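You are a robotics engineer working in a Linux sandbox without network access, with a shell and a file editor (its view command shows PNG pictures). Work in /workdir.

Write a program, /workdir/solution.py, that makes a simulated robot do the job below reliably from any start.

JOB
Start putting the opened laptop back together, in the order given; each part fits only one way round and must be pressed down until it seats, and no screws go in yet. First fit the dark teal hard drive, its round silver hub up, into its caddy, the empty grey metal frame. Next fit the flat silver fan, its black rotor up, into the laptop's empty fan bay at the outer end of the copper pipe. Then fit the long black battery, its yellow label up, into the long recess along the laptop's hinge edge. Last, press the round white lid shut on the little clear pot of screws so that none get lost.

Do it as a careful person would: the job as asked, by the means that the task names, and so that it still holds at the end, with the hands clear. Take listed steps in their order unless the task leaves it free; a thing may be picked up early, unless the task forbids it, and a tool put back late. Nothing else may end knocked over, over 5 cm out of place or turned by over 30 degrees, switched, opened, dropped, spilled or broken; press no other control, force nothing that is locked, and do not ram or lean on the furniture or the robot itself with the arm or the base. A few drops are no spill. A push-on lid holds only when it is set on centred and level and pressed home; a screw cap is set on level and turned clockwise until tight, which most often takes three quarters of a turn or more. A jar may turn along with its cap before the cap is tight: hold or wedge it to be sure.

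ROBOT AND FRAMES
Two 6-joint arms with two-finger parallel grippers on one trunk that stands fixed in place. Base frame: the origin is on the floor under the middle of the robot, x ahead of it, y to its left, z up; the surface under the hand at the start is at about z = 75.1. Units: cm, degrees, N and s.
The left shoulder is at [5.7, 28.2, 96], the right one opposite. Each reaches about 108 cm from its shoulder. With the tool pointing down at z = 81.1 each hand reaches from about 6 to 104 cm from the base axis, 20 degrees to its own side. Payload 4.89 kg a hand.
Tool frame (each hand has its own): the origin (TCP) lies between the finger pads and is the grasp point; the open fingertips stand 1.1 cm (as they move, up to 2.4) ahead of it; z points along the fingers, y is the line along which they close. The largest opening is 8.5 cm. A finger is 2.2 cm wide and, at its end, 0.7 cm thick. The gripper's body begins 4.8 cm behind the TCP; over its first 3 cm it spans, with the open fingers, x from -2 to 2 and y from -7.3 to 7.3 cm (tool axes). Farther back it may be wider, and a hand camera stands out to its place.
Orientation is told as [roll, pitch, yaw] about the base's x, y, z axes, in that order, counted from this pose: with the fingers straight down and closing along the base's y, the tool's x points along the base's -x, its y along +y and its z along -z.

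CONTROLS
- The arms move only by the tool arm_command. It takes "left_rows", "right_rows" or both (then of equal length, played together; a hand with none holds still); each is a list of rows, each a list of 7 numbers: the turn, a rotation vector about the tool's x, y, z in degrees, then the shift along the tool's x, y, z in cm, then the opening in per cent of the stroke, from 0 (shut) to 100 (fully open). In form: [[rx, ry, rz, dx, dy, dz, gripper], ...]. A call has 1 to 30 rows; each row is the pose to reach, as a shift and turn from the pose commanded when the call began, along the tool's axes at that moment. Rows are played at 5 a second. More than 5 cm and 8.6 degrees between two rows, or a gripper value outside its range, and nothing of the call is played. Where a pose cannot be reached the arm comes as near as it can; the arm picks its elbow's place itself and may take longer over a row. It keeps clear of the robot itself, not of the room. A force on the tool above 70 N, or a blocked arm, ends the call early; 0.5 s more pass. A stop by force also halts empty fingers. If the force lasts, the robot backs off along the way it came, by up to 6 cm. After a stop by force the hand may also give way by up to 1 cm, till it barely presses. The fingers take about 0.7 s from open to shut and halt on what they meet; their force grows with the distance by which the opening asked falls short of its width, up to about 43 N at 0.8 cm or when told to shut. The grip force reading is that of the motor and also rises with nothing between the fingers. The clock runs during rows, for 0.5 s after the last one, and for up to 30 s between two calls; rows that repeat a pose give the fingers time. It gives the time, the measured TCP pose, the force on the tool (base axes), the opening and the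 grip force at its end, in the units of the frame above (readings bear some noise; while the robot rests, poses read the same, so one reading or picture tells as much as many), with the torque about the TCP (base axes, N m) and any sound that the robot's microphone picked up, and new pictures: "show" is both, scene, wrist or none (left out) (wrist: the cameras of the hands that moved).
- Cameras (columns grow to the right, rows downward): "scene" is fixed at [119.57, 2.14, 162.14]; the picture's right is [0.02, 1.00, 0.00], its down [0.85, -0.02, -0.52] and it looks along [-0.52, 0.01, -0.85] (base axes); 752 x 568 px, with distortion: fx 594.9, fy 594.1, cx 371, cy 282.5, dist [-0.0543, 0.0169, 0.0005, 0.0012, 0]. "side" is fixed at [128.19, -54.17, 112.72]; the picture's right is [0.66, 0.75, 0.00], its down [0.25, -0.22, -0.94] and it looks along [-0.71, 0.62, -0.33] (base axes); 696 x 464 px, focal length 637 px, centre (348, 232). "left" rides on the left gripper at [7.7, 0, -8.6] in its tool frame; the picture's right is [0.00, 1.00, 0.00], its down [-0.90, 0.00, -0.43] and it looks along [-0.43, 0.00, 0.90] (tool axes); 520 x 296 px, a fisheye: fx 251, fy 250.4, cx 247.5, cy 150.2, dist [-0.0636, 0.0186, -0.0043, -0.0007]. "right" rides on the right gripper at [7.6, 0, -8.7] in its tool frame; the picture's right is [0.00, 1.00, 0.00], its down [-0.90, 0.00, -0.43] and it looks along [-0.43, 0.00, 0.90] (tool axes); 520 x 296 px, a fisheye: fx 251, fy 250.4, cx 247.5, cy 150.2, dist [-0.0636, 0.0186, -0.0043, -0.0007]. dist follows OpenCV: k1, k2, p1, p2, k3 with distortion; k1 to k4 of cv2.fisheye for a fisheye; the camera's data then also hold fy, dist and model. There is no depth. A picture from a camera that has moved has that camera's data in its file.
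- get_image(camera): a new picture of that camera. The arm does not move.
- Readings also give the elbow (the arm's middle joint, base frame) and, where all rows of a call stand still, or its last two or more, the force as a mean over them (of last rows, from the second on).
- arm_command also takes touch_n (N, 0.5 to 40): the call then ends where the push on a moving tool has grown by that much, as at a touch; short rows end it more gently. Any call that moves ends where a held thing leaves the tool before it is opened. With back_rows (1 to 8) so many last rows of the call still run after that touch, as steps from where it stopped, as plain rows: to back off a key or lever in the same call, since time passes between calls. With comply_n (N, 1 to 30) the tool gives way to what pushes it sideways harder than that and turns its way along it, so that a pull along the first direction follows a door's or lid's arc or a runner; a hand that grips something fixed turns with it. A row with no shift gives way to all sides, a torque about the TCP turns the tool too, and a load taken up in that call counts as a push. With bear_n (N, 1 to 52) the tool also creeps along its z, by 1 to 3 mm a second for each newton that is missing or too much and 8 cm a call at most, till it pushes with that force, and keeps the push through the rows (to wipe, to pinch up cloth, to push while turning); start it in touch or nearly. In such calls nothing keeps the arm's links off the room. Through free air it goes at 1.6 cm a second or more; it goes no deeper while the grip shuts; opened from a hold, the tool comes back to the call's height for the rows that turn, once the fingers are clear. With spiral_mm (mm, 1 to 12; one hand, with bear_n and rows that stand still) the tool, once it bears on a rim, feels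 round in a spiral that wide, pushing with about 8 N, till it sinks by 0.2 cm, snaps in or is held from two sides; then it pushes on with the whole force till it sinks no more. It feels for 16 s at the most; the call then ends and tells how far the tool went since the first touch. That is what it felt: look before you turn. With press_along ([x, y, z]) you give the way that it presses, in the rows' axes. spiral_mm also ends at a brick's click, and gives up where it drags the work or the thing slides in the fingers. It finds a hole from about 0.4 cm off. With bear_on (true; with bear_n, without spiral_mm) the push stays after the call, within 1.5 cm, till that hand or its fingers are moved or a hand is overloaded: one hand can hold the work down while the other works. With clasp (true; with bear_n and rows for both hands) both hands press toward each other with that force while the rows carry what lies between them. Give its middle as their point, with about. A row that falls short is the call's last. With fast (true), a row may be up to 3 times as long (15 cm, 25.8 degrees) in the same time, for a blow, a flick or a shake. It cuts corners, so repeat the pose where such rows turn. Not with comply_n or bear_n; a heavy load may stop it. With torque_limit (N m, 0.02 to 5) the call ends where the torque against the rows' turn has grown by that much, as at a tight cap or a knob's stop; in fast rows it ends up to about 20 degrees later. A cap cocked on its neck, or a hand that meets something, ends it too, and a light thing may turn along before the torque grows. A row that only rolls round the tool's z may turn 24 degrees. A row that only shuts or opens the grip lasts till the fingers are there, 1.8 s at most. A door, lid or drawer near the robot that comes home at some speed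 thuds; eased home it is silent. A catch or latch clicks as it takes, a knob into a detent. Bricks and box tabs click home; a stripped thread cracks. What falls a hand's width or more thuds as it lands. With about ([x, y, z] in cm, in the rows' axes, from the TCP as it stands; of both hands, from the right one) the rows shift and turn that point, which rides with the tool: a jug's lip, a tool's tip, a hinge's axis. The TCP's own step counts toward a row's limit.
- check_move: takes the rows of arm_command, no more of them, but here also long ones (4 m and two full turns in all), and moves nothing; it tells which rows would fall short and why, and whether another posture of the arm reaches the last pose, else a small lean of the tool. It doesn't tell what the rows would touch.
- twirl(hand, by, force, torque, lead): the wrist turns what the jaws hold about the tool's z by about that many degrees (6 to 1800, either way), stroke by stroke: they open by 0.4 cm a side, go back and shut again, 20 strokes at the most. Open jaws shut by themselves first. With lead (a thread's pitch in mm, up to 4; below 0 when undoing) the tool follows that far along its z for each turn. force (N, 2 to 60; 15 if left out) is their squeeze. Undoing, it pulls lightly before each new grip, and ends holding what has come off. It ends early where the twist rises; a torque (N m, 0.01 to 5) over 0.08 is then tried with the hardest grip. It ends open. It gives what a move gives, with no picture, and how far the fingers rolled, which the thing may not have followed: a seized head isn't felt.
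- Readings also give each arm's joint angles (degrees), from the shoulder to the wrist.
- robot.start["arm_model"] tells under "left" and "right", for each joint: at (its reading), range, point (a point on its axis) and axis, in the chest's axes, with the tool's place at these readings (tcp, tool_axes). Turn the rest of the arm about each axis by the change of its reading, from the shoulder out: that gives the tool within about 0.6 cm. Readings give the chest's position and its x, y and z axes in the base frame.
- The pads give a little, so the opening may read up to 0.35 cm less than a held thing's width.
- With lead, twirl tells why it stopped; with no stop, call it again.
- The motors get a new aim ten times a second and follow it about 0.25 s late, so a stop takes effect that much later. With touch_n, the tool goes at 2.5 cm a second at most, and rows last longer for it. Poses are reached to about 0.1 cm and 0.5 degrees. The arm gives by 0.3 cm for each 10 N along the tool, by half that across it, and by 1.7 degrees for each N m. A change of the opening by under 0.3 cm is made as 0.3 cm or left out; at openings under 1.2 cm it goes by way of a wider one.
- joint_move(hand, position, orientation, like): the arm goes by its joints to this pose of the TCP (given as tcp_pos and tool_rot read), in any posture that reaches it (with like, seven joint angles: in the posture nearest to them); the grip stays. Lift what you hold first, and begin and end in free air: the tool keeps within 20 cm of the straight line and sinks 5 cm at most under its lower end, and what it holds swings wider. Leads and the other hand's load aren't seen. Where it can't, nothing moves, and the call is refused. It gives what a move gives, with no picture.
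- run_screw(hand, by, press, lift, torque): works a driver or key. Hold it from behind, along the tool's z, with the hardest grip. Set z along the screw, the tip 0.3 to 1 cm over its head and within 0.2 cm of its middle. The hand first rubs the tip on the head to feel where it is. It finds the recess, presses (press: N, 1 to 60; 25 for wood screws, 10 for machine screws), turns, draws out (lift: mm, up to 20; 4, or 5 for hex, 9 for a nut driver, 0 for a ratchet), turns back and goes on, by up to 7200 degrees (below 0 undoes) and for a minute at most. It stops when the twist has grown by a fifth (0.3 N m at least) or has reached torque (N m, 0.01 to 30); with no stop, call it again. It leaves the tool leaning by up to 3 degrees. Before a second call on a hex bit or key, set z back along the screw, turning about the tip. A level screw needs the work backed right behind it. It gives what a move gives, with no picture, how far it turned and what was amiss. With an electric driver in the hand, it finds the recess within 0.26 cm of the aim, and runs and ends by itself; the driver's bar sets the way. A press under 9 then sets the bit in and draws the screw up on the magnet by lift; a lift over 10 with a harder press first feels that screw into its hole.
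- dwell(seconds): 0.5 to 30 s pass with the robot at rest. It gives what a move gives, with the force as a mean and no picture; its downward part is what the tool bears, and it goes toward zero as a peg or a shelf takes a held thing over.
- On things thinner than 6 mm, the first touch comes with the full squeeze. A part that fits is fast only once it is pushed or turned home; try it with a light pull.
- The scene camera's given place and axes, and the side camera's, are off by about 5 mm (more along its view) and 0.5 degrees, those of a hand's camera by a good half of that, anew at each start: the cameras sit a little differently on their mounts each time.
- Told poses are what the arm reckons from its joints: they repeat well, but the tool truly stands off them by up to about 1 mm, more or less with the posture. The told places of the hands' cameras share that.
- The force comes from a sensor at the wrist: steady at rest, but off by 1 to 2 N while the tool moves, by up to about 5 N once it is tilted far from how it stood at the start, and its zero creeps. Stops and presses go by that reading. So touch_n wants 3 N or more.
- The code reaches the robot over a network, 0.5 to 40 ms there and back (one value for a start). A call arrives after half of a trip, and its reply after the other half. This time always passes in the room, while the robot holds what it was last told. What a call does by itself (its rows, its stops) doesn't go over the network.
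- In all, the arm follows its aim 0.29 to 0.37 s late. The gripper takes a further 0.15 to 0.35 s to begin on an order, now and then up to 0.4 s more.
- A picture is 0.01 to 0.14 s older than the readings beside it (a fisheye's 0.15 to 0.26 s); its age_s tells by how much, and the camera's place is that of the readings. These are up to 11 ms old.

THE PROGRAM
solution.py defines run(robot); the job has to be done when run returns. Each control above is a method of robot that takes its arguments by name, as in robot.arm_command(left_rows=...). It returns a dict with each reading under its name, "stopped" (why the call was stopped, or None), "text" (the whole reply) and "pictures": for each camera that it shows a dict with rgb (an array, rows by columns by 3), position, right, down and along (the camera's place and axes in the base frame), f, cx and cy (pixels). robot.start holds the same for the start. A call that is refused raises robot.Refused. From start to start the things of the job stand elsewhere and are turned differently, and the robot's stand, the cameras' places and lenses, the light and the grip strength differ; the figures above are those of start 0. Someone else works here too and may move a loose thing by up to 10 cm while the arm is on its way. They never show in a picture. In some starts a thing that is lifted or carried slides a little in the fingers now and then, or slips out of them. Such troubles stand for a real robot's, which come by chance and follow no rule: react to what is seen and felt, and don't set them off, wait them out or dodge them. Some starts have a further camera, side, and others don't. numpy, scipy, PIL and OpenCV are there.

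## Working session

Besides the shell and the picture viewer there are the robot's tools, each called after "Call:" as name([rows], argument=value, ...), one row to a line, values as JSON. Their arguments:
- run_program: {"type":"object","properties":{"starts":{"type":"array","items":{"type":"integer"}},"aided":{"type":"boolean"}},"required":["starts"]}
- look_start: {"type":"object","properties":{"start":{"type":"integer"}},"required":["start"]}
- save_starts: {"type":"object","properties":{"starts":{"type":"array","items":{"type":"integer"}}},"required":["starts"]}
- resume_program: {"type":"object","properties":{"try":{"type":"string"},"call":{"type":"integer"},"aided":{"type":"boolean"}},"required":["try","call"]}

Start 0 reads:
time: 0.0
left_tcp_pos: [55.34, 27.47, 99.17]
left_tool_rot: [0.0, 0.0, 0.0]
left_wrist_force: [0.0, 0.0, 0.0]
left_moment: [0.0, 0.0, 0.0]
left_grip_width: 8.51
left_grasp_force: 0.0
left_joint angles: [1.3, 4.6, 0.0, 107.9, 112.5, 90.0, 1.3]
left_elbow: [9.39, 41.19, 138.4]
right_tcp_pos: [53.6, -16.39, 100.4]
right_tool_rot: [0.1, 0.0, 0.0]
right_wrist_force: [0.0, 0.0, 0.0]
right_moment: [0.0, 0.0, 0.0]
right_grip_width: 8.51
right_grasp_force: 0.1
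right_joint angles: [13.9, 7.5, 0.0, 102.7, 110.3, 89.9, 13.9]
right_elbow: [11.2, -40.0, 138.08]
chest position: [-0.01, -0.0, 95.99]
chest axes: [[1.0, -0.0002, 0.0], [0.0002, 1.0, 0.0], [0.0, 0.0, 1.0]]
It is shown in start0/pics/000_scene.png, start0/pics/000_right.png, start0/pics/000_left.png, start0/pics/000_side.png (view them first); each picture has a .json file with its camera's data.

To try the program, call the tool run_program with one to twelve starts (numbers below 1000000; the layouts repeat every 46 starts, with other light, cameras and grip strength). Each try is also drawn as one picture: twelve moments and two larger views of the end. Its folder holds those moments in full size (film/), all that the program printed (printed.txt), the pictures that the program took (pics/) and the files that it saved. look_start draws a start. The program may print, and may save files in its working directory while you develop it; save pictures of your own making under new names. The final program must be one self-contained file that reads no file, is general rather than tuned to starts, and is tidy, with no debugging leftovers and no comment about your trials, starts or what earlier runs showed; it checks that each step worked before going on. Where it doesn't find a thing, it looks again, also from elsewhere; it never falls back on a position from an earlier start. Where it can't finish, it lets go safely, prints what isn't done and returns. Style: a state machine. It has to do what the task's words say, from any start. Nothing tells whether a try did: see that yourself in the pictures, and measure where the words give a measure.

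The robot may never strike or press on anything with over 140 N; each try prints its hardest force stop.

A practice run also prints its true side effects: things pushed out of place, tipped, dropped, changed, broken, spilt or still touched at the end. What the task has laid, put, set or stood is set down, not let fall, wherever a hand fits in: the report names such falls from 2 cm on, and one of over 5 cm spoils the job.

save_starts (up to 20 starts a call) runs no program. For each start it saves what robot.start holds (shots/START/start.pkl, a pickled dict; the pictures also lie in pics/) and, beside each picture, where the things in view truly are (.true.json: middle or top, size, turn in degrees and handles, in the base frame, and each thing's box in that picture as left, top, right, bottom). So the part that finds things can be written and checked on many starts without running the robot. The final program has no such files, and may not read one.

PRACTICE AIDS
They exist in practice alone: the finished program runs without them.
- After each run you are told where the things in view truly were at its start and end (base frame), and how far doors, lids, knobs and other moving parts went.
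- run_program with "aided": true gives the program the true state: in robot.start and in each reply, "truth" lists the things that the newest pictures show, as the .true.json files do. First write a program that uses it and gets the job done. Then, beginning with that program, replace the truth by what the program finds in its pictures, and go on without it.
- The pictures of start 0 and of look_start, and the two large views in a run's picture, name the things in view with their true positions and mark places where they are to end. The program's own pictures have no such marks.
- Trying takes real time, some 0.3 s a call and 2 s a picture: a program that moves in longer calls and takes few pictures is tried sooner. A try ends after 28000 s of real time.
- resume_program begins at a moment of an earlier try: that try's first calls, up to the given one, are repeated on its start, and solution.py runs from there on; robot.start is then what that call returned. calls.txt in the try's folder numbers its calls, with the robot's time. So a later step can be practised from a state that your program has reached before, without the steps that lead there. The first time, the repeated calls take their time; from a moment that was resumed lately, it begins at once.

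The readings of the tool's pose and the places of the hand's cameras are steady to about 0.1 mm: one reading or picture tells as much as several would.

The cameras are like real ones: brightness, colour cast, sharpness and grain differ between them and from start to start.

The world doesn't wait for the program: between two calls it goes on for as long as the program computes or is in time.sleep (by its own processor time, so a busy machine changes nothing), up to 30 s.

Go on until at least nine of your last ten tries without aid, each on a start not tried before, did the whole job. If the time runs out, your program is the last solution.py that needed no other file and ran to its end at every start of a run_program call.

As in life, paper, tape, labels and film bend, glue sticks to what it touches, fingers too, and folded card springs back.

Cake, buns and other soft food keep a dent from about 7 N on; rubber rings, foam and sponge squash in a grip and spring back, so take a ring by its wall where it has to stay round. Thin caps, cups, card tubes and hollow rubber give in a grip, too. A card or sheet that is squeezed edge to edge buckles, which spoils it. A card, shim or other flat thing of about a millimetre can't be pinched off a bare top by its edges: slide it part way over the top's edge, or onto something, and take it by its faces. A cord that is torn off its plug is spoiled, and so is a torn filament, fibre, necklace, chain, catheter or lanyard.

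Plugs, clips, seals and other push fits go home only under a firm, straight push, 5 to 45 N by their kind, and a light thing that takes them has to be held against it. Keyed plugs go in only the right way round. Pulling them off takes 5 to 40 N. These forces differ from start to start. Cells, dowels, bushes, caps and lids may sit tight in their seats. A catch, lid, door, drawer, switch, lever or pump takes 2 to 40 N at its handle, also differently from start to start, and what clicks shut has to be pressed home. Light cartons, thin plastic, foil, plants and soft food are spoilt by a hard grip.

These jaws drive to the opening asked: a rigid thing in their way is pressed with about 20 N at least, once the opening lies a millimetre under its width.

```bash
cd /workdir; ls -laR . | head -50; cat start0/pics/*.json; nproc; free -g; python3 -c "import cv2, scipy, numpy; print(cv2.__version__, scipy.__version__, numpy.__version__)"; pip list 2>/dev/null
```

```text
.:
total 16
drwxr-xr-x  4 agent agent 4096 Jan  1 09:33 .
drwxr-xr-x 22 root  root  4096 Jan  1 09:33 ..
drwxr-xr-x  2 agent agent 4096 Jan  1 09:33 pics
drwxr-xr-x  3 agent agent 4096 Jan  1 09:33 start0

./pics:
total 8
drwxr-xr-x 2 agent agent 4096 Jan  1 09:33 .
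drwxr-xr-x 4 agent agent 4096 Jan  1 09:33 ..

./start0:
total 12
drwxr-xr-x 3 agent agent 4096 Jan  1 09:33 .
drwxr-xr-x 4 agent agent 4096 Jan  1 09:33 ..
drwxr-xr-x 2 agent agent 4096 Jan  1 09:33 pics

./start0/pics:
total 1668
drwxr-xr-x 2 agent agent   4096 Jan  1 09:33 .
drwxr-xr-x 3 agent agent   4096 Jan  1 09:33 ..
-rw-r--r-- 1 agent agent    268 Jan  1  1970 000_left.json
-rw-r--r-- 1 agent agent 273240 Jan  1  1970 000_left.png
-rw-r--r-- 1 agent agent    273 Jan  1  1970 000_right.json
-rw-r--r-- 1 agent agent 263906 Jan  1  1970 000_right.png
-rw-r--r-- 1 agent agent    270 Jan  1  1970 000_scene.json
-rw-r--r-- 1 agent agent 660494 Jan  1  1970 000_scene.png
-rw-r--r-- 1 agent agent    197 Jan  1  1970 000_side.json
-rw-r--r-- 1 agent agent 478111 Jan  1  1970 000_side.png
{"position": [47.6, 27.47, 107.74], "right": [-0.0, 1.0, 0.0005], "down": [0.9027, -0.0002, 0.4303], "along": [0.4303, 0.0005, -0.9027], "f": 251.0, "cx": 247.5, "cy": 150.2, "fy": 250.4, "dist": [-0.0636, 0.0186, -0.0043, -0.0007], "model": "fisheye", "age_s": 0.242}{"position": [46.01, -16.39, 109.04], "right": [-0.0007, 1.0, 0.0022], "down": [0.9027, -0.0004, 0.4303], "along": [0.4303, 0.0023, -0.9027], "f": 251.0, "cx": 247.5, "cy": 150.2, "fy": 250.4, "dist": [-0.0636, 0.0186, -0.0043, -0.0007], "model": "fisheye", "age_s": 0.247}{"position": [119.57, 2.14, 162.14], "right": [0.0192, 0.9998, 0.0], "down": [0.853, -0.0164, -0.5217], "along": [-0.5216, 0.01, -0.8532], "f": 594.9, "cx": 371.0, "cy": 282.5, "fy": 594.1, "dist": [-0.0543, 0.0169, 0.0005, 0.0012, 0], "model": "radial", "age_s": 0.121}{"position": [128.19, -54.17, 112.72], "right": [0.6598, 0.7515, 0.0], "down": [0.2468, -0.2167, -0.9445], "along": [-0.7098, 0.6232, -0.3284], "f": 637.4, "cx": 348.0, "cy": 232.0, "age_s":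 0.093}2
               total        used        free      shared  buff/cache   available
Mem:               3           0           3           0           0           3
Swap:              0           0           0
4.12.0 1.16.1 2.3.5
```

View /workdir/start0/pics/000_scene.png

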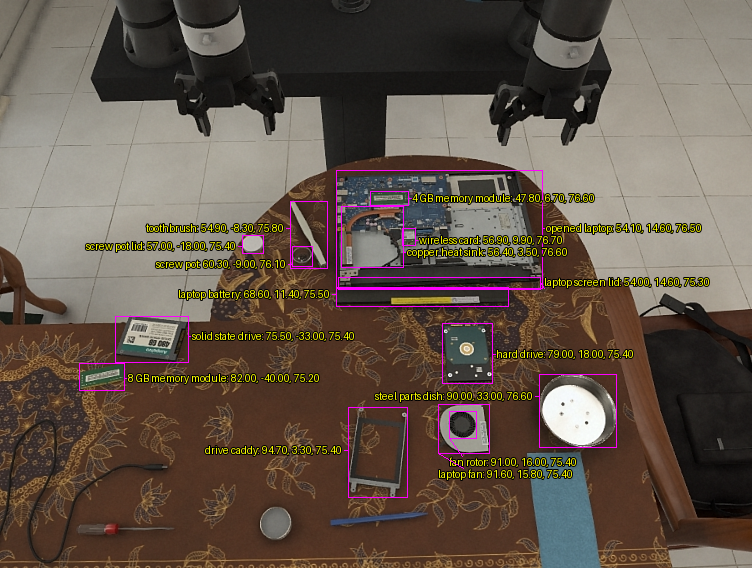

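View /workdir/start0/pics/000_right.png

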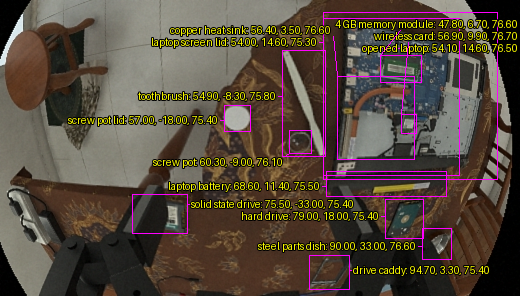

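View /workdir/start0/pics/000_left.png

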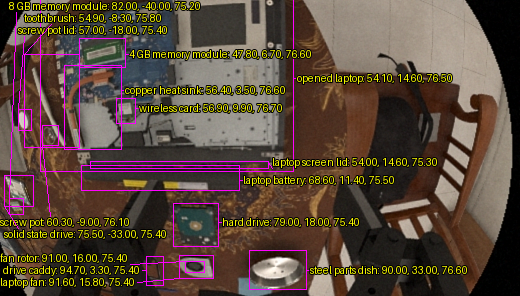

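View /workdir/start0/pics/000_side.png

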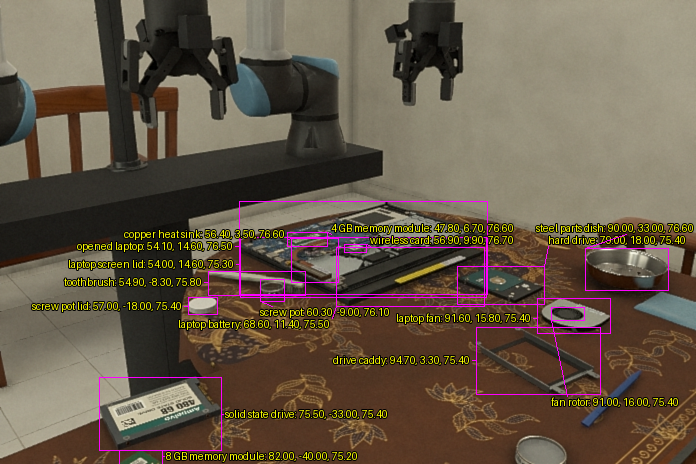

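Call:
save_starts(starts=[0,1,2,3,4,5,6,7,8,9,10,11,12,13,14,15,16,17,18,19])

```text
shots/0: start.pkl, pics/000_scene.true.json, pics/000_right.true.json, pics/000_left.true.json, pics/000_side.true.json
shots/1: start.pkl, pics/000_scene.true.json, pics/000_right.true.json, pics/000_left.true.json, pics/000_side.true.json
shots/2: start.pkl, pics/000_scene.true.json, pics/000_right.true.json, pics/000_left.true.json, pics/000_side.true.json
shots/3: start.pkl, pics/000_scene.true.json, pics/000_right.true.json, pics/000_left.true.json, pics/000_side.true.json
shots/4: start.pkl, pics/000_scene.true.json, pics/000_right.true.json, pics/000_left.true.json, pics/000_side.true.json
shots/5: start.pkl, pics/000_scene.true.json, pics/000_right.true.json, pics/000_left.true.json, pics/000_side.true.json
shots/6: start.pkl, pics/000_scene.true.json, pics/000_right.true.json, pics/000_left.true.json, pics/000_side.true.json
shots/7: start.pkl, pics/000_scene.true.json, pics/000_right.true.json, pics/000_left.true.json, pics/000_side.true.json
shots/8: start.pkl, pics/000_scene.true.json, pics/000_right.true.json, pics/000_left.true.json, pics/000_side.true.json
shots/9: start.pkl, pics/000_scene.true.json, pics/000_right.true.json, pics/000_left.true.json, pics/000_side.true.json
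shots/10: start.pkl, pics/000_scene.true.json, pics/000_right.true.json, pics/000_left.true.json, pics/000_side.true.json
shots/11: start.pkl, pics/000_scene.true.json, pics/000_right.true.json, pics/000_left.true.json, pics/000_side.true.json
shots/12: start.pkl, pics/000_scene.true.json, pics/000_right.true.json, pics/000_left.true.json, pics/000_side.true.json
shots/13: start.pkl, pics/000_scene.true.json, pics/000_right.true.json, pics/000_left.true.json, pics/000_side.true.json
shots/14: start.pkl, pics/000_scene.true.json, pics/000_right.true.json, pics/000_left.true.json, pics/000_side.true.json
shots/15: start.pkl, pics/000_scene.true.json, pics/000_right.true.json, pics/000_left.true.json, pics/000_side.true.json
shots/16: start.pkl, pics/000_scene.true.json, pics/000_right.true.json, pics/000_left.true.json, pics/000_side.true.json
shots/17: start.pkl, pics/000_scene.true.json, pics/000_right.true.json, pics/000_left.true.json, pics/000_side.true.json
shots/18: start.pkl, pics/000_scene.true.json, pics/000_right.true.json, pics/000_left.true.json, pics/000_side.true.json
shots/19: start.pkl, pics/000_scene.true.json, pics/000_right.true.json, pics/000_left.true.json, pics/000_side.true.json
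```

```bash
cd /workdir; ls -R shots/0; cat shots/0/pics/000_scene.true.json; python3 -c "
import pickle
d=pickle.load(open('shots/0/start.pkl','rb'))
for k,v in d.items():
    if k=='pictures':
        for c,p in v.items(): print(c,{a:(b if a!='rgb' else b.shape) for a,b in p.items()})
    else: print(k,':',v)
"
```

```text
shots/0:
pics
start.pkl

shots/0/pics:
000_left.json
000_left.png
000_left.true.json
000_right.json
000_right.png
000_right.true.json
000_scene.json
000_scene.png
000_scene.true.json
000_side.json
000_side.png
000_side.true.json
{"time_s": 0.0, "things": [{"name": "drive caddy", "centre": [94.7, 3.3, 75.4], "size": [12.5, 7.3, 0.8], "yaw": -9.0, "tilt": 0, "foot_top_z": [75.1, 75.8], "box": [348, 407, 407, 497]}, {"name": "opened laptop", "centre": [54.1, 14.6, 76.5], "size": [34.9, 24.6, 1.4], "yaw": 91.0, "tilt": 0, "foot_top_z": [75.8, 77.2], "box": [336, 170, 542, 288]}, {"name": "screw pot", "centre": [60.3, -9.0, 76.1], "size": [3.1, 2.9, 2.1], "yaw": -90.0, "tilt": 0, "foot_top_z": [75.1, 77.2], "box": [292, 246, 312, 266]}, {"name": "screw pot lid", "centre": [57.0, -18.0, 75.4], "size": [3.7, 3.7, 0.8], "yaw": -90.0, "tilt": 0, "foot_top_z": [75.1, 75.8], "box": [242, 235, 263, 253]}, {"name": "toothbrush", "centre": [54.9, -8.3, 75.8], "size": [16.2, 1.3, 1.6], "yaw": 23.0, "tilt": 0, "foot_top_z": [75.1, 76.6], "box": [290, 201, 327, 268]}, {"name": "laptop screen lid", "centre": [54.0, 14.6, 75.3], "handles": [[41.8, 14.3, 75.4]], "moves": "turns", "axis": [0.02, -1.0, 0.0], "pivot": [66.2, 14.9, 75.7], "now": -0.0, "shut_open": [0.0, 130.0], "box": [338, 277, 540, 289]}, {"name": "wireless card", "centre": [56.9, 9.9, 76.7], "size": [2.2, 3.5, 0.2], "yaw": 91.0, "tilt": 0, "foot_top_z": [76.6, 76.8], "box": [402, 228, 415, 245]}, {"name":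 "copper heat sink", "centre": [56.4, 3.5, 76.6], "size": [11.3, 12.4, 1.0], "yaw": 91.0, "tilt": 0, "foot_top_z": [76.2, 77.1], "box": [341, 206, 403, 267]}, {"name": "laptop battery", "centre": [68.6, 11.4, 75.5], "size": [28.7, 3.4, 1.0], "yaw": -90.0, "tilt": 0, "foot_top_z": [75.1, 76.0], "box": [336, 287, 508, 306]}, {"name": "4 GB memory module", "centre": [47.8, 6.7, 76.6], "size": [6.9, 3.0, 0.2], "yaw": 91.0, "tilt": 0, "foot_top_z": [76.5, 76.8], "box": [370, 191, 408, 205]}, {"name": "hard drive", "centre": [79.0, 18.0, 75.4], "size": [10.0, 7.0, 0.7], "yaw": 0.0, "tilt": 0, "foot_top_z": [75.1, 75.8], "box": [442, 323, 492, 383]}, {"name": "solid state drive", "centre": [75.5, -33.0, 75.4], "size": [10.0, 7.0, 0.7], "yaw": -98.0, "tilt": 0, "foot_top_z": [75.1, 75.8], "box": [115, 316, 188, 362]}, {"name": "steel parts dish", "centre": [90.0, 33.0, 76.6], "size": [11.2, 11.0, 3.2], "yaw": -90.0, "tilt": 0, "foot_top_z": [75.1, 78.2], "box": [539, 374, 616, 447]}, {"name": "fan rotor", "centre": [91.0, 16.0, 75.4], "moves": "turns", "axis": [0.0, 0.0, 1.0], "pivot": [91.0, 16.0, 75.5], "now": 0.0, "shut_open": [0.0, 360.0], "box": [449, 411, 476, 438]}, {"name": "8 GB memory module", "centre": [82.0, -40.0, 75.2], "size": [6.9, 3.0, 0.2], "yaw": -78.0, "tilt": 0, "foot_top_z": [75.1, 75.3], "box": [79, 363, 124, 390]}, {"name": "laptop fan", "centre": [91.6, 15.8, 75.4], "size": [7.2, 7.3, 0.7], "yaw": -90.0, "tilt": 0, "foot_top_z": [75.1, 75.8], "box": [438, 404, 489, 453]}]}stopped : None
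text : time: 0.0
left_tcp_pos: [55.34, 27.47, 99.17]
left_tool_rot: [0.0, 0.0, 0.0]
left_wrist_force: [0.0, 0.0, 0.0]
left_moment: [0.0, 0.0, 0.0]
left_grip_width: 8.51
left_grasp_force: 0.0
left_joint angles: [1.3, 4.6, 0.0, 107.9, 112.5, 90.0, 1.3]
left_elbow: [9.39, 41.19, 138.4]
right_tcp_pos: [53.6, -16.39, 100.4]
right_tool_rot: [0.1, 0.0, 0.0]
right_wrist_force: [0.0, 0.0, 0.0]
right_moment: [0.0, 0.0, 0.0]
right_grip_width: 8.51
right_grasp_force: 0.1
right_joint angles: [13.9, 7.5, 0.0, 102.7, 110.3, 89.9, 13.9]
right_elbow: [11.2, -40.0, 138.08]
chest position: [-0.01, -0.0, 95.99]
chest axes: [[1.0, -0.0002, 0.0], [0.0002, 1.0, 0.0], [0.0, 0.0, 1.0]]
time : 0.0
left_tcp_pos : [55.34, 27.47, 99.17]
left_tool_rot : [0.0, 0.0, 0.0]
left_wrist_force : [0.0, 0.0, 0.0]
left_moment : [0.0, 0.0, 0.0]
left_grip_width : 8.51
left_grasp_force : 0.0
left_joint angles : [1.3, 4.6, 0.0, 107.9, 112.5, 90.0, 1.3]
left_elbow : [9.39, 41.19, 138.4]
right_tcp_pos : [53.6, -16.39, 100.4]
right_tool_rot : [0.1, 0.0, 0.0]
right_wrist_force : [0.0, 0.0, 0.0]
right_moment : [0.0, 0.0, 0.0]
right_grip_width : 8.51
right_grasp_force : 0.1
right_joint angles : [13.9, 7.5, 0.0, 102.7, 110.3, 89.9, 13.9]
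right_elbow : [11.2, -40.0, 138.08]
chest position : [-0.01, -0.0, 95.99]
chest axes : [[1.0, -0.0002, 0.0], [0.0002, 1.0, 0.0], [0.0, 0.0, 1.0]]
scene {'position': array([119.57,   2.14, 162.14]), 'right': array([0.0192, 0.9998, 0.    ]), 'down': array([ 0.853 , -0.0164, -0.5217]), 'along': array([-0.5216,  0.01  , -0.8532]), 'f': 594.9, 'cx': 371.0, 'cy': 282.5, 'fy': 594.1, 'dist': array([-0.0543,  0.0169,  0.0005,  0.0012,  0.    ]), 'model': 'radial', 'age_s': 0.121, 'rgb': (568, 752, 3)}
right {'position': array([ 46.01, -16.39, 109.04]), 'right': array([-7.0e-04,  1.0e+00,  2.2e-03]), 'down': array([ 9.027e-01, -4.000e-04,  4.303e-01]), 'along': array([ 0.4303,  0.0023, -0.9027]), 'f': 251.0, 'cx': 247.5, 'cy': 150.2, 'fy': 250.4, 'dist': array([-0.0636,  0.0186, -0.0043, -0.0007]), 'model': 'fisheye', 'age_s': 0.247, 'rgb': (296, 520, 3)}
left {'position': array([ 47.6 ,  27.47, 107.74]), 'right': array([-0.e+00,  1.e+00,  5.e-04]), 'down': array([ 9.027e-01, -2.000e-04,  4.303e-01]), 'along': array([ 4.303e-01,  5.000e-04, -9.027e-01]), 'f': 251.0, 'cx': 247.5, 'cy': 150.2, 'fy': 250.4, 'dist': array([-0.0636,  0.0186, -0.0043, -0.0007]), 'model': 'fisheye', 'age_s': 0.242, 'rgb': (296, 520, 3)}
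side {'position': array([128.19, -54.17, 112.72]), 'right': array([0.6598, 0.7515, 0.    ]), 'down': array([ 0.2468, -0.2167, -0.9445]), 'along': array([-0.7098,  0.6232, -0.3284]), 'f': 637.4, 'cx': 348.0, 'cy': 232.0, 'age_s': 0.093, 'rgb': (464, 696, 3)}
arm_model : {'left': {'at': [1.3, 4.6, 0.0, 107.87, 112.51, 90.0, 1.28], 'range': [[-170.0, 170.0], [-95.0, 112.0], [0.0, 0.0], [2.0, 164.0], [-66.0, 273.0], [-170.0, 170.0], [-175.0, 175.0]], 'point': [[6.0, 42.0, 0.0], [5.69, 28.2, 0.0], [5.69, 28.2, 0.0], [9.39, 41.22, 42.36], [45.61, 40.4, 27.38], [45.32, 27.7, 27.38], [55.32, 27.48, 17.38]], 'axis': [[0.0, 0.0, -1.0], [0.0227, 0.9997, 0.0], [0.0, 0.0, 0.0], [0.0227, 0.9997, 0.0], [-0.0227, -0.9997, 0.0], [0.9997, -0.0227, 0.0006], [-0.0006, 0.0001, 1.0]], 'slides': [False, False, False, False, False, False, False], 'tcp': [55.33, 27.47, 3.18], 'tool_axes': [[-1.0, 0.0004, -0.0006], [0.0004, 1.0, -0.0001], [0.0006, -0.0001, -1.0]]}, 'right': {'at': [13.91, 7.5, 0.0, 102.69, 110.25, 89.93, 13.9], 'range': [[-170.0, 170.0], [-95.0, 112.0], [0.0, 0.0], [2.0, 164.0], [-66.0, 273.0], [-170.0, 170.0], [-175.0, 175.0]], 'point': [[6.0, -42.0, 0.0], [2.68, -28.6, 0.0], [2.68, -28.6, 0.0], [11.22, -39.99, 42.14], [46.93, -31.14, 28.6], [43.88, -18.81, 28.6], [53.59, -16.4, 18.61]], 'axis': [[0.0, 0.0, 1.0], [-0.2404, 0.9707, 0.0], [0.0, 0.0, 0.0], [-0.2404, 0.9707, 0.0], [0.2404, -0.9707, 0.0], [-0.9707, -0.2404, -0.001], [0.0007, 0.0014, -1.0]], 'slides': [False, False, False, False, False, False, False], 'tcp': [53.6, -16.38, 4.41], 'tool_axes': [[-1.0, -0.0003, -0.0007], [-0.0003, 1.0, 0.0014], [0.0007, 0.0014, -1.0]]}}
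```

Call:
save_starts(starts=[20,21,22,23,24,25,26,27,28,29,30,31,32,33,34,35,36,37,38,39])

```text
shots/20: start.pkl, pics/000_scene.true.json, pics/000_right.true.json, pics/000_left.true.json, pics/000_side.true.json
shots/21: start.pkl, pics/000_scene.true.json, pics/000_right.true.json, pics/000_left.true.json, pics/000_side.true.json
shots/22: start.pkl, pics/000_scene.true.json, pics/000_right.true.json, pics/000_left.true.json, pics/000_side.true.json
shots/23: start.pkl, pics/000_scene.true.json, pics/000_right.true.json, pics/000_left.true.json, pics/000_side.true.json
shots/24: start.pkl, pics/000_scene.true.json, pics/000_right.true.json, pics/000_left.true.json, pics/000_side.true.json
shots/25: start.pkl, pics/000_scene.true.json, pics/000_right.true.json, pics/000_left.true.json, pics/000_side.true.json
shots/26: start.pkl, pics/000_scene.true.json, pics/000_right.true.json, pics/000_left.true.json, pics/000_side.true.json
shots/27: start.pkl, pics/000_scene.true.json, pics/000_right.true.json, pics/000_left.true.json, pics/000_side.true.json
shots/28: start.pkl, pics/000_scene.true.json, pics/000_right.true.json, pics/000_left.true.json, pics/000_side.true.json
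shots/29: start.pkl, pics/000_scene.true.json, pics/000_right.true.json, pics/000_left.true.json, pics/000_side.true.json
shots/30: start.pkl, pics/000_scene.true.json, pics/000_right.true.json, pics/000_left.true.json, pics/000_side.true.json
shots/31: start.pkl, pics/000_scene.true.json, pics/000_right.true.json, pics/000_left.true.json, pics/000_side.true.json
shots/32: start.pkl, pics/000_scene.true.json, pics/000_right.true.json, pics/000_left.true.json, pics/000_side.true.json
shots/33: start.pkl, pics/000_scene.true.json, pics/000_right.true.json, pics/000_left.true.json, pics/000_side.true.json
shots/34: start.pkl, pics/000_scene.true.json, pics/000_right.true.json, pics/000_left.true.json, pics/000_side.true.json
shots/35: start.pkl, pics/000_scene.true.json, pics/000_right.true.json, pics/000_left.true.json, pics/000_side.true.json
shots/36: start.pkl, pics/000_scene.true.json, pics/000_right.true.json, pics/000_left.true.json, pics/000_side.true.json
shots/37: start.pkl, pics/000_scene.true.json, pics/000_right.true.json, pics/000_left.true.json, pics/000_side.true.json
shots/38: start.pkl, pics/000_scene.true.json, pics/000_right.true.json, pics/000_left.true.json, pics/000_side.true.json
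shots/39: start.pkl, pics/000_scene.true.json, pics/000_right.true.json, pics/000_left.true.json, pics/000_side.true.json
```

```bash
cd /workdir; mkdir -p tmp; cat > tmp/sheet.py <<'E'
import cv2,numpy as np,sys
def sheet(ims,cols):
    h=max(i.shape[0] for i in ims);w=max(i.shape[1] for i in ims)
    rows=(len(ims)+cols-1)//cols
    S=np.zeros((rows*h,cols*w,3),np.uint8)
    for k,i in enumerate(ims):
        S[k//cols*h:k//cols*h+i.shape[0],k%cols*w:k%cols*w+i.shape[1]]=i
    return S
if __name__=='__main__':
    for g in range(3):
        ims=[]
        for s in range(g*6,g*6+6):
            im=cv2.imread(f'shots/{s}/pics/000_scene.png'); cv2.putText(im,str(s),(10,30),0,1,(0,255,255),2); ims.append(im)
        cv2.imwrite(f'tmp/s{g}.png',sheet(ims,3))
E
python3 tmp/sheet.py
python3 - <<'E'
import json,pickle,os
for s in range(20):
    T={t['name']:t for t in json.load(open(f'/workdir/shots/{s}/pics/000_scene.true.json'))['things']}
    d=pickle.load(open(f'/workdir/shots/{s}/start.pkl','rb'))
    print(s,list(d['pictures']),d['pictures']['scene']['position'],d['pictures']['scene']['rgb'].shape,d['pictures']['scene']['f'],d['left_tcp_pos'],d['right_tcp_pos'])
    print('    ',' | '.join(f"{n.split()[-1]} {T[n]['centre']} {T[n]['yaw']}" if n in T else n+' MISSING' for n in ['opened laptop','drive caddy','hard drive','laptop fan','laptop battery','screw pot','screw pot lid']))
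E
```

```text
0 ['scene', 'right', 'left', 'side'] [119.57   2.14 162.14] (568, 752, 3) 594.9 [55.34, 27.47, 99.17] [53.6, -16.39, 100.4]
     laptop [54.1, 14.6, 76.5] 91.0 | caddy [94.7, 3.3, 75.4] -9.0 | drive [79.0, 18.0, 75.4] 0.0 | fan [91.6, 15.8, 75.4] -90.0 | battery [68.6, 11.4, 75.5] -90.0 | pot [60.3, -9.0, 76.1] -90.0 | lid [57.0, -18.0, 75.4] -90.0
1 ['scene', 'right', 'left', 'side'] [ 91.39 -56.16 147.28] (568, 752, 3) 582.9 [59.48, 23.04, 102.97] [55.58, -25.15, 100.22]
     laptop [54.6, 8.3, 76.5] -89.0 | caddy [87.8, -0.8, 75.4] 87.0 | drive [84.0, 13.0, 75.4] 0.0 | laptop fan MISSING | battery [73.6, 6.4, 75.5] -90.0 | pot [65.3, -14.0, 76.1] -90.0 | lid [62.0, -23.0, 75.4] -90.0
2 ['scene', 'right', 'left', 'side'] [126.    16.54 152.36] (568, 752, 3) 659.7 [64.12, 46.38, 97.55] [59.22, -16.6, 94.82]
     laptop [49.6, 18.3, 76.5] -89.0 | caddy [81.5, 9.5, 75.4] 156.0 | drive [79.0, 23.0, 75.4] 0.0 | laptop fan MISSING | battery [68.6, 16.4, 75.5] -90.0 | pot [60.3, -4.0, 76.1] -90.0 | lid [57.0, -13.0, 75.4] -90.0
3 ['scene', 'right', 'left', 'side'] [144.54 -10.22 180.46] (568, 752, 3) 718.6 [69.87, 39.59, 96.89] [68.41, -20.34, 96.46]
     laptop [54.6, 18.3, 76.5] -89.0 | caddy [90.4, -3.8, 75.4] -155.0 | drive [84.0, 23.0, 75.4] 0.0 | fan [96.6, 20.8, 75.4] -90.0 | battery [73.6, 16.4, 75.5] -90.0 | pot [65.3, -4.0, 76.1] -90.0 | lid [62.0, -13.0, 75.4] -90.0
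4 ['scene', 'right', 'left', 'side'] [126.97   5.55 161.7 ] (568, 752, 3) 577.7 [59.63, 27.88, 100.46] [71.26, -24.85, 94.89]
     laptop [54.6, 13.3, 76.5] -89.0 | caddy [99.8, -17.0, 75.4] -75.0 | drive [84.0, 18.0, 75.4] 0.0 | laptop fan MISSING | battery [73.6, 11.4, 75.5] -90.0 | pot [65.3, -9.0, 76.1] -90.0 | lid [62.0, -18.0, 75.4] -90.0
5 ['scene', 'right', 'left', 'side'] [135.69   2.83 143.22] (568, 752, 3) 666.5 [63.16, 32.26, 100.74] [69.84, -32.47, 100.34]
     laptop [54.6, 13.3, 76.5] -89.0 | caddy [80.4, -14.6, 75.4] 89.0 | drive [84.0, 18.0, 75.4] 0.0 | laptop fan MISSING | battery [73.6, 11.4, 75.5] -90.0 | pot [65.3, -9.0, 76.1] -90.0 | lid [62.0, -18.0, 75.4] -90.0
6 ['scene', 'right', 'left', 'side'] [122.36  13.76 151.33] (568, 752, 3) 612.8 [55.23, 34.54, 99.4] [53.93, -15.29, 101.21]
     laptop [49.6, 13.3, 76.5] -89.0 | caddy [82.9, -3.6, 75.4] -165.0 | drive [79.0, 18.0, 75.4] 0.0 | laptop fan MISSING | battery [68.6, 11.4, 75.5] -90.0 | pot [60.3, -9.0, 76.1] -90.0 | lid [57.0, -18.0, 75.4] -90.0
7 ['scene', 'right', 'left', 'side'] [125.02  13.97 139.28] (568, 752, 3) 641.5 [59.61, 26.01, 99.38] [59.67, -27.44, 103.96]
     laptop [44.6, 8.3, 76.5] -89.0 | caddy [78.7, -18.1, 75.4] -126.0 | drive [74.0, 13.0, 75.4] 0.0 | laptop fan MISSING | battery [63.6, 6.4, 75.5] -90.0 | pot [55.3, -14.0, 76.1] -90.0 | lid [52.0, -23.0, 75.4] -90.0
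8 ['scene', 'right', 'left', 'side'] [123.81 -16.34 187.75] (568, 752, 3) 718.6 [63.47, 25.95, 94.94] [70.03, -22.2, 95.6]
     laptop [44.6, 13.3, 76.5] -89.0 | caddy [69.7, -18.3, 75.4] 105.0 | drive [74.0, 18.0, 75.4] 0.0 | laptop fan MISSING | battery [63.6, 11.4, 75.5] -90.0 | pot [55.3, -9.0, 76.1] -90.0 | lid [52.0, -18.0, 75.4] -90.0
9 ['scene', 'right', 'left', 'side'] [ 86.31 -62.24 136.87] (568, 752, 3) 593.8 [55.11, 22.17, 102.13] [52.62, -19.32, 101.7]
     laptop [44.6, 13.3, 76.5] -89.0 | caddy [79.4, -14.8, 75.4] -120.0 | drive [74.0, 18.0, 75.4] 0.0 | laptop fan MISSING | battery [63.6, 11.4, 75.5] -90.0 | pot [55.3, -9.0, 76.1] -90.0 | lid [52.0, -18.0, 75.4] -90.0
10 ['scene', 'right', 'left', 'side'] [122.69 -48.14 185.48] (568, 752, 3) 718.6 [63.55, 20.23, 98.31] [59.5, -34.38, 103.5]
     laptop [49.6, 8.3, 76.5] -89.0 | caddy [78.8, -19.5, 75.4] 22.0 | drive [79.0, 13.0, 75.4] 0.0 | fan [91.6, 10.8, 75.4] -90.0 | battery [68.6, 6.4, 75.5] -90.0 | pot [60.3, -14.0, 76.1] -90.0 | lid [57.0, -23.0, 75.4] -90.0
11 ['scene', 'right', 'left', 'side'] [109.4  -21.13 159.5 ] (568, 752, 3) 592.9 [55.8, 29.86, 103.42] [70.2, -24.66, 95.11]
     laptop [44.6, 13.3, 76.5] -89.0 | caddy [91.0, 3.7, 75.4] -103.0 | drive [74.0, 18.0, 75.4] 0.0 | laptop fan MISSING | battery [63.6, 11.4, 75.5] -90.0 | pot [55.3, -9.0, 76.1] -90.0 | lid [52.0, -18.0, 75.4] -90.0
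12 ['scene', 'right', 'left', 'side'] [132.09   3.07 140.24] (568, 752, 3) 711.5 [67.23, 36.5, 104.91] [65.71, -22.32, 96.53]
     laptop [49.6, 13.3, 76.5] -89.0 | caddy [78.7, 7.7, 75.4] 168.0 | drive [79.0, 18.0, 75.4] 0.0 | laptop fan MISSING | laptop battery MISSING | pot [60.3, -9.0, 76.1] -90.0 | lid [57.0, -18.0, 75.4] -90.0
13 ['scene', 'right', 'left', 'side'] [121.3   30.8  152.88] (568, 752, 3) 571.8 [51.23, 35.72, 101.14] [54.94, -11.27, 98.71]
     laptop [54.6, 18.3, 76.5] -89.0 | caddy [77.2, -5.9, 75.4] -7.0 | drive [84.0, 23.0, 75.4] 0.0 | laptop fan MISSING | battery [73.6, 16.4, 75.5] -90.0 | pot [65.3, -4.0, 76.1] -90.0 | lid [62.0, -13.0, 75.4] -90.0
14 ['scene', 'right', 'left', 'side'] [112.69 -19.86 162.04] (568, 752, 3) 537.8 [70.34, 32.0, 101.96] [65.9, -36.67, 101.95]
     laptop [49.6, 8.3, 76.5] -89.0 | caddy [90.2, -19.7, 75.4] -136.0 | drive [79.0, 13.0, 75.4] 0.0 | fan [91.6, 10.8, 75.4] -90.0 | battery [68.6, 6.4, 75.5] -90.0 | pot [60.3, -14.0, 76.1] -90.0 | lid [57.0, -23.0, 75.4] -90.0
15 ['scene', 'right', 'left', 'side'] [125.76 -11.4  148.64] (568, 752, 3) 610.7 [65.39, 23.18, 96.97] [57.2, -27.04, 95.21]
     laptop [54.6, 8.3, 76.5] -89.0 | caddy [88.6, -2.4, 75.4] 128.0 | drive [84.0, 13.0, 75.4] 0.0 | fan [96.6, 10.8, 75.4] -90.0 | battery [73.6, 6.4, 75.5] -90.0 | pot [65.3, -14.0, 76.1] -90.0 | lid [62.0, -23.0, 75.4] -90.0
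16 ['scene', 'right', 'left', 'side'] [127.54   4.3  144.33] (568, 752, 3) 668.3 [62.24, 27.46, 95.08] [53.68, -16.22, 101.55]
     laptop [49.6, 13.3, 76.5] -89.0 | caddy [84.9, -3.1, 75.4] 131.0 | drive [79.0, 18.0, 75.4] 0.0 | laptop fan MISSING | battery [68.6, 11.4, 75.5] -90.0 | pot [60.3, -9.0, 76.1] -90.0 | lid [57.0, -18.0, 75.4] -90.0
17 ['scene', 'right', 'left', 'side'] [146.74  -0.47 182.98] (568, 752, 3) 718.6 [73.51, 30.09, 96.92] [61.18, -19.04, 105.45]
     laptop [54.6, 13.3, 76.5] -89.0 | caddy [94.0, -6.7, 75.4] 57.0 | drive [84.0, 18.0, 75.4] 0.0 | fan [96.6, 15.8, 75.4] -90.0 | battery [73.6, 11.4, 75.5] -90.0 | pot [65.3, -9.0, 76.1] -90.0 | lid [62.0, -18.0, 75.4] -90.0
18 ['scene', 'right', 'left', 'side'] [118.66  43.89 142.24] (568, 752, 3) 671.1 [71.83, 32.31, 94.89] [63.91, -18.73, 96.53]
     laptop [44.6, 13.3, 76.5] -89.0 | caddy [84.1, -12.8, 75.4] 9.0 | drive [74.0, 18.0, 75.4] 0.0 | fan [86.6, 15.8, 75.4] -90.0 | battery [63.6, 11.4, 75.5] -90.0 | pot [55.3, -9.0, 76.1] -90.0 | lid [52.0, -18.0, 75.4] -90.0
19 ['scene', 'right', 'left', 'side'] [115.82  42.33 143.3 ] (568, 752, 3) 609.3 [49.93, 35.02, 99.49] [54.97, -10.87, 98.99]
     laptop [44.6, 18.3, 76.5] -89.0 | caddy [79.0, -1.4, 75.4] 151.0 | drive [74.0, 23.0, 75.4] 0.0 | laptop fan MISSING | battery [63.6, 16.4, 75.5] -90.0 | pot [55.3, -4.0, 76.1] -90.0 | lid [52.0, -13.0, 75.4] -90.0
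```

Call:
save_starts(starts=[40,41,42,43,44,45])

```text
shots/40: start.pkl, pics/000_scene.true.json, pics/000_right.true.json, pics/000_left.true.json, pics/000_side.true.json
shots/41: start.pkl, pics/000_scene.true.json, pics/000_right.true.json, pics/000_left.true.json, pics/000_side.true.json
shots/42: start.pkl, pics/000_scene.true.json, pics/000_right.true.json, pics/000_left.true.json, pics/000_side.true.json
shots/43: start.pkl, pics/000_scene.true.json, pics/000_right.true.json, pics/000_left.true.json, pics/000_side.true.json
shots/44: start.pkl, pics/000_scene.true.json, pics/000_right.true.json, pics/000_left.true.json, pics/000_side.true.json
shots/45: start.pkl, pics/000_scene.true.json, pics/000_right.true.json, pics/000_left.true.json, pics/000_side.true.json
```

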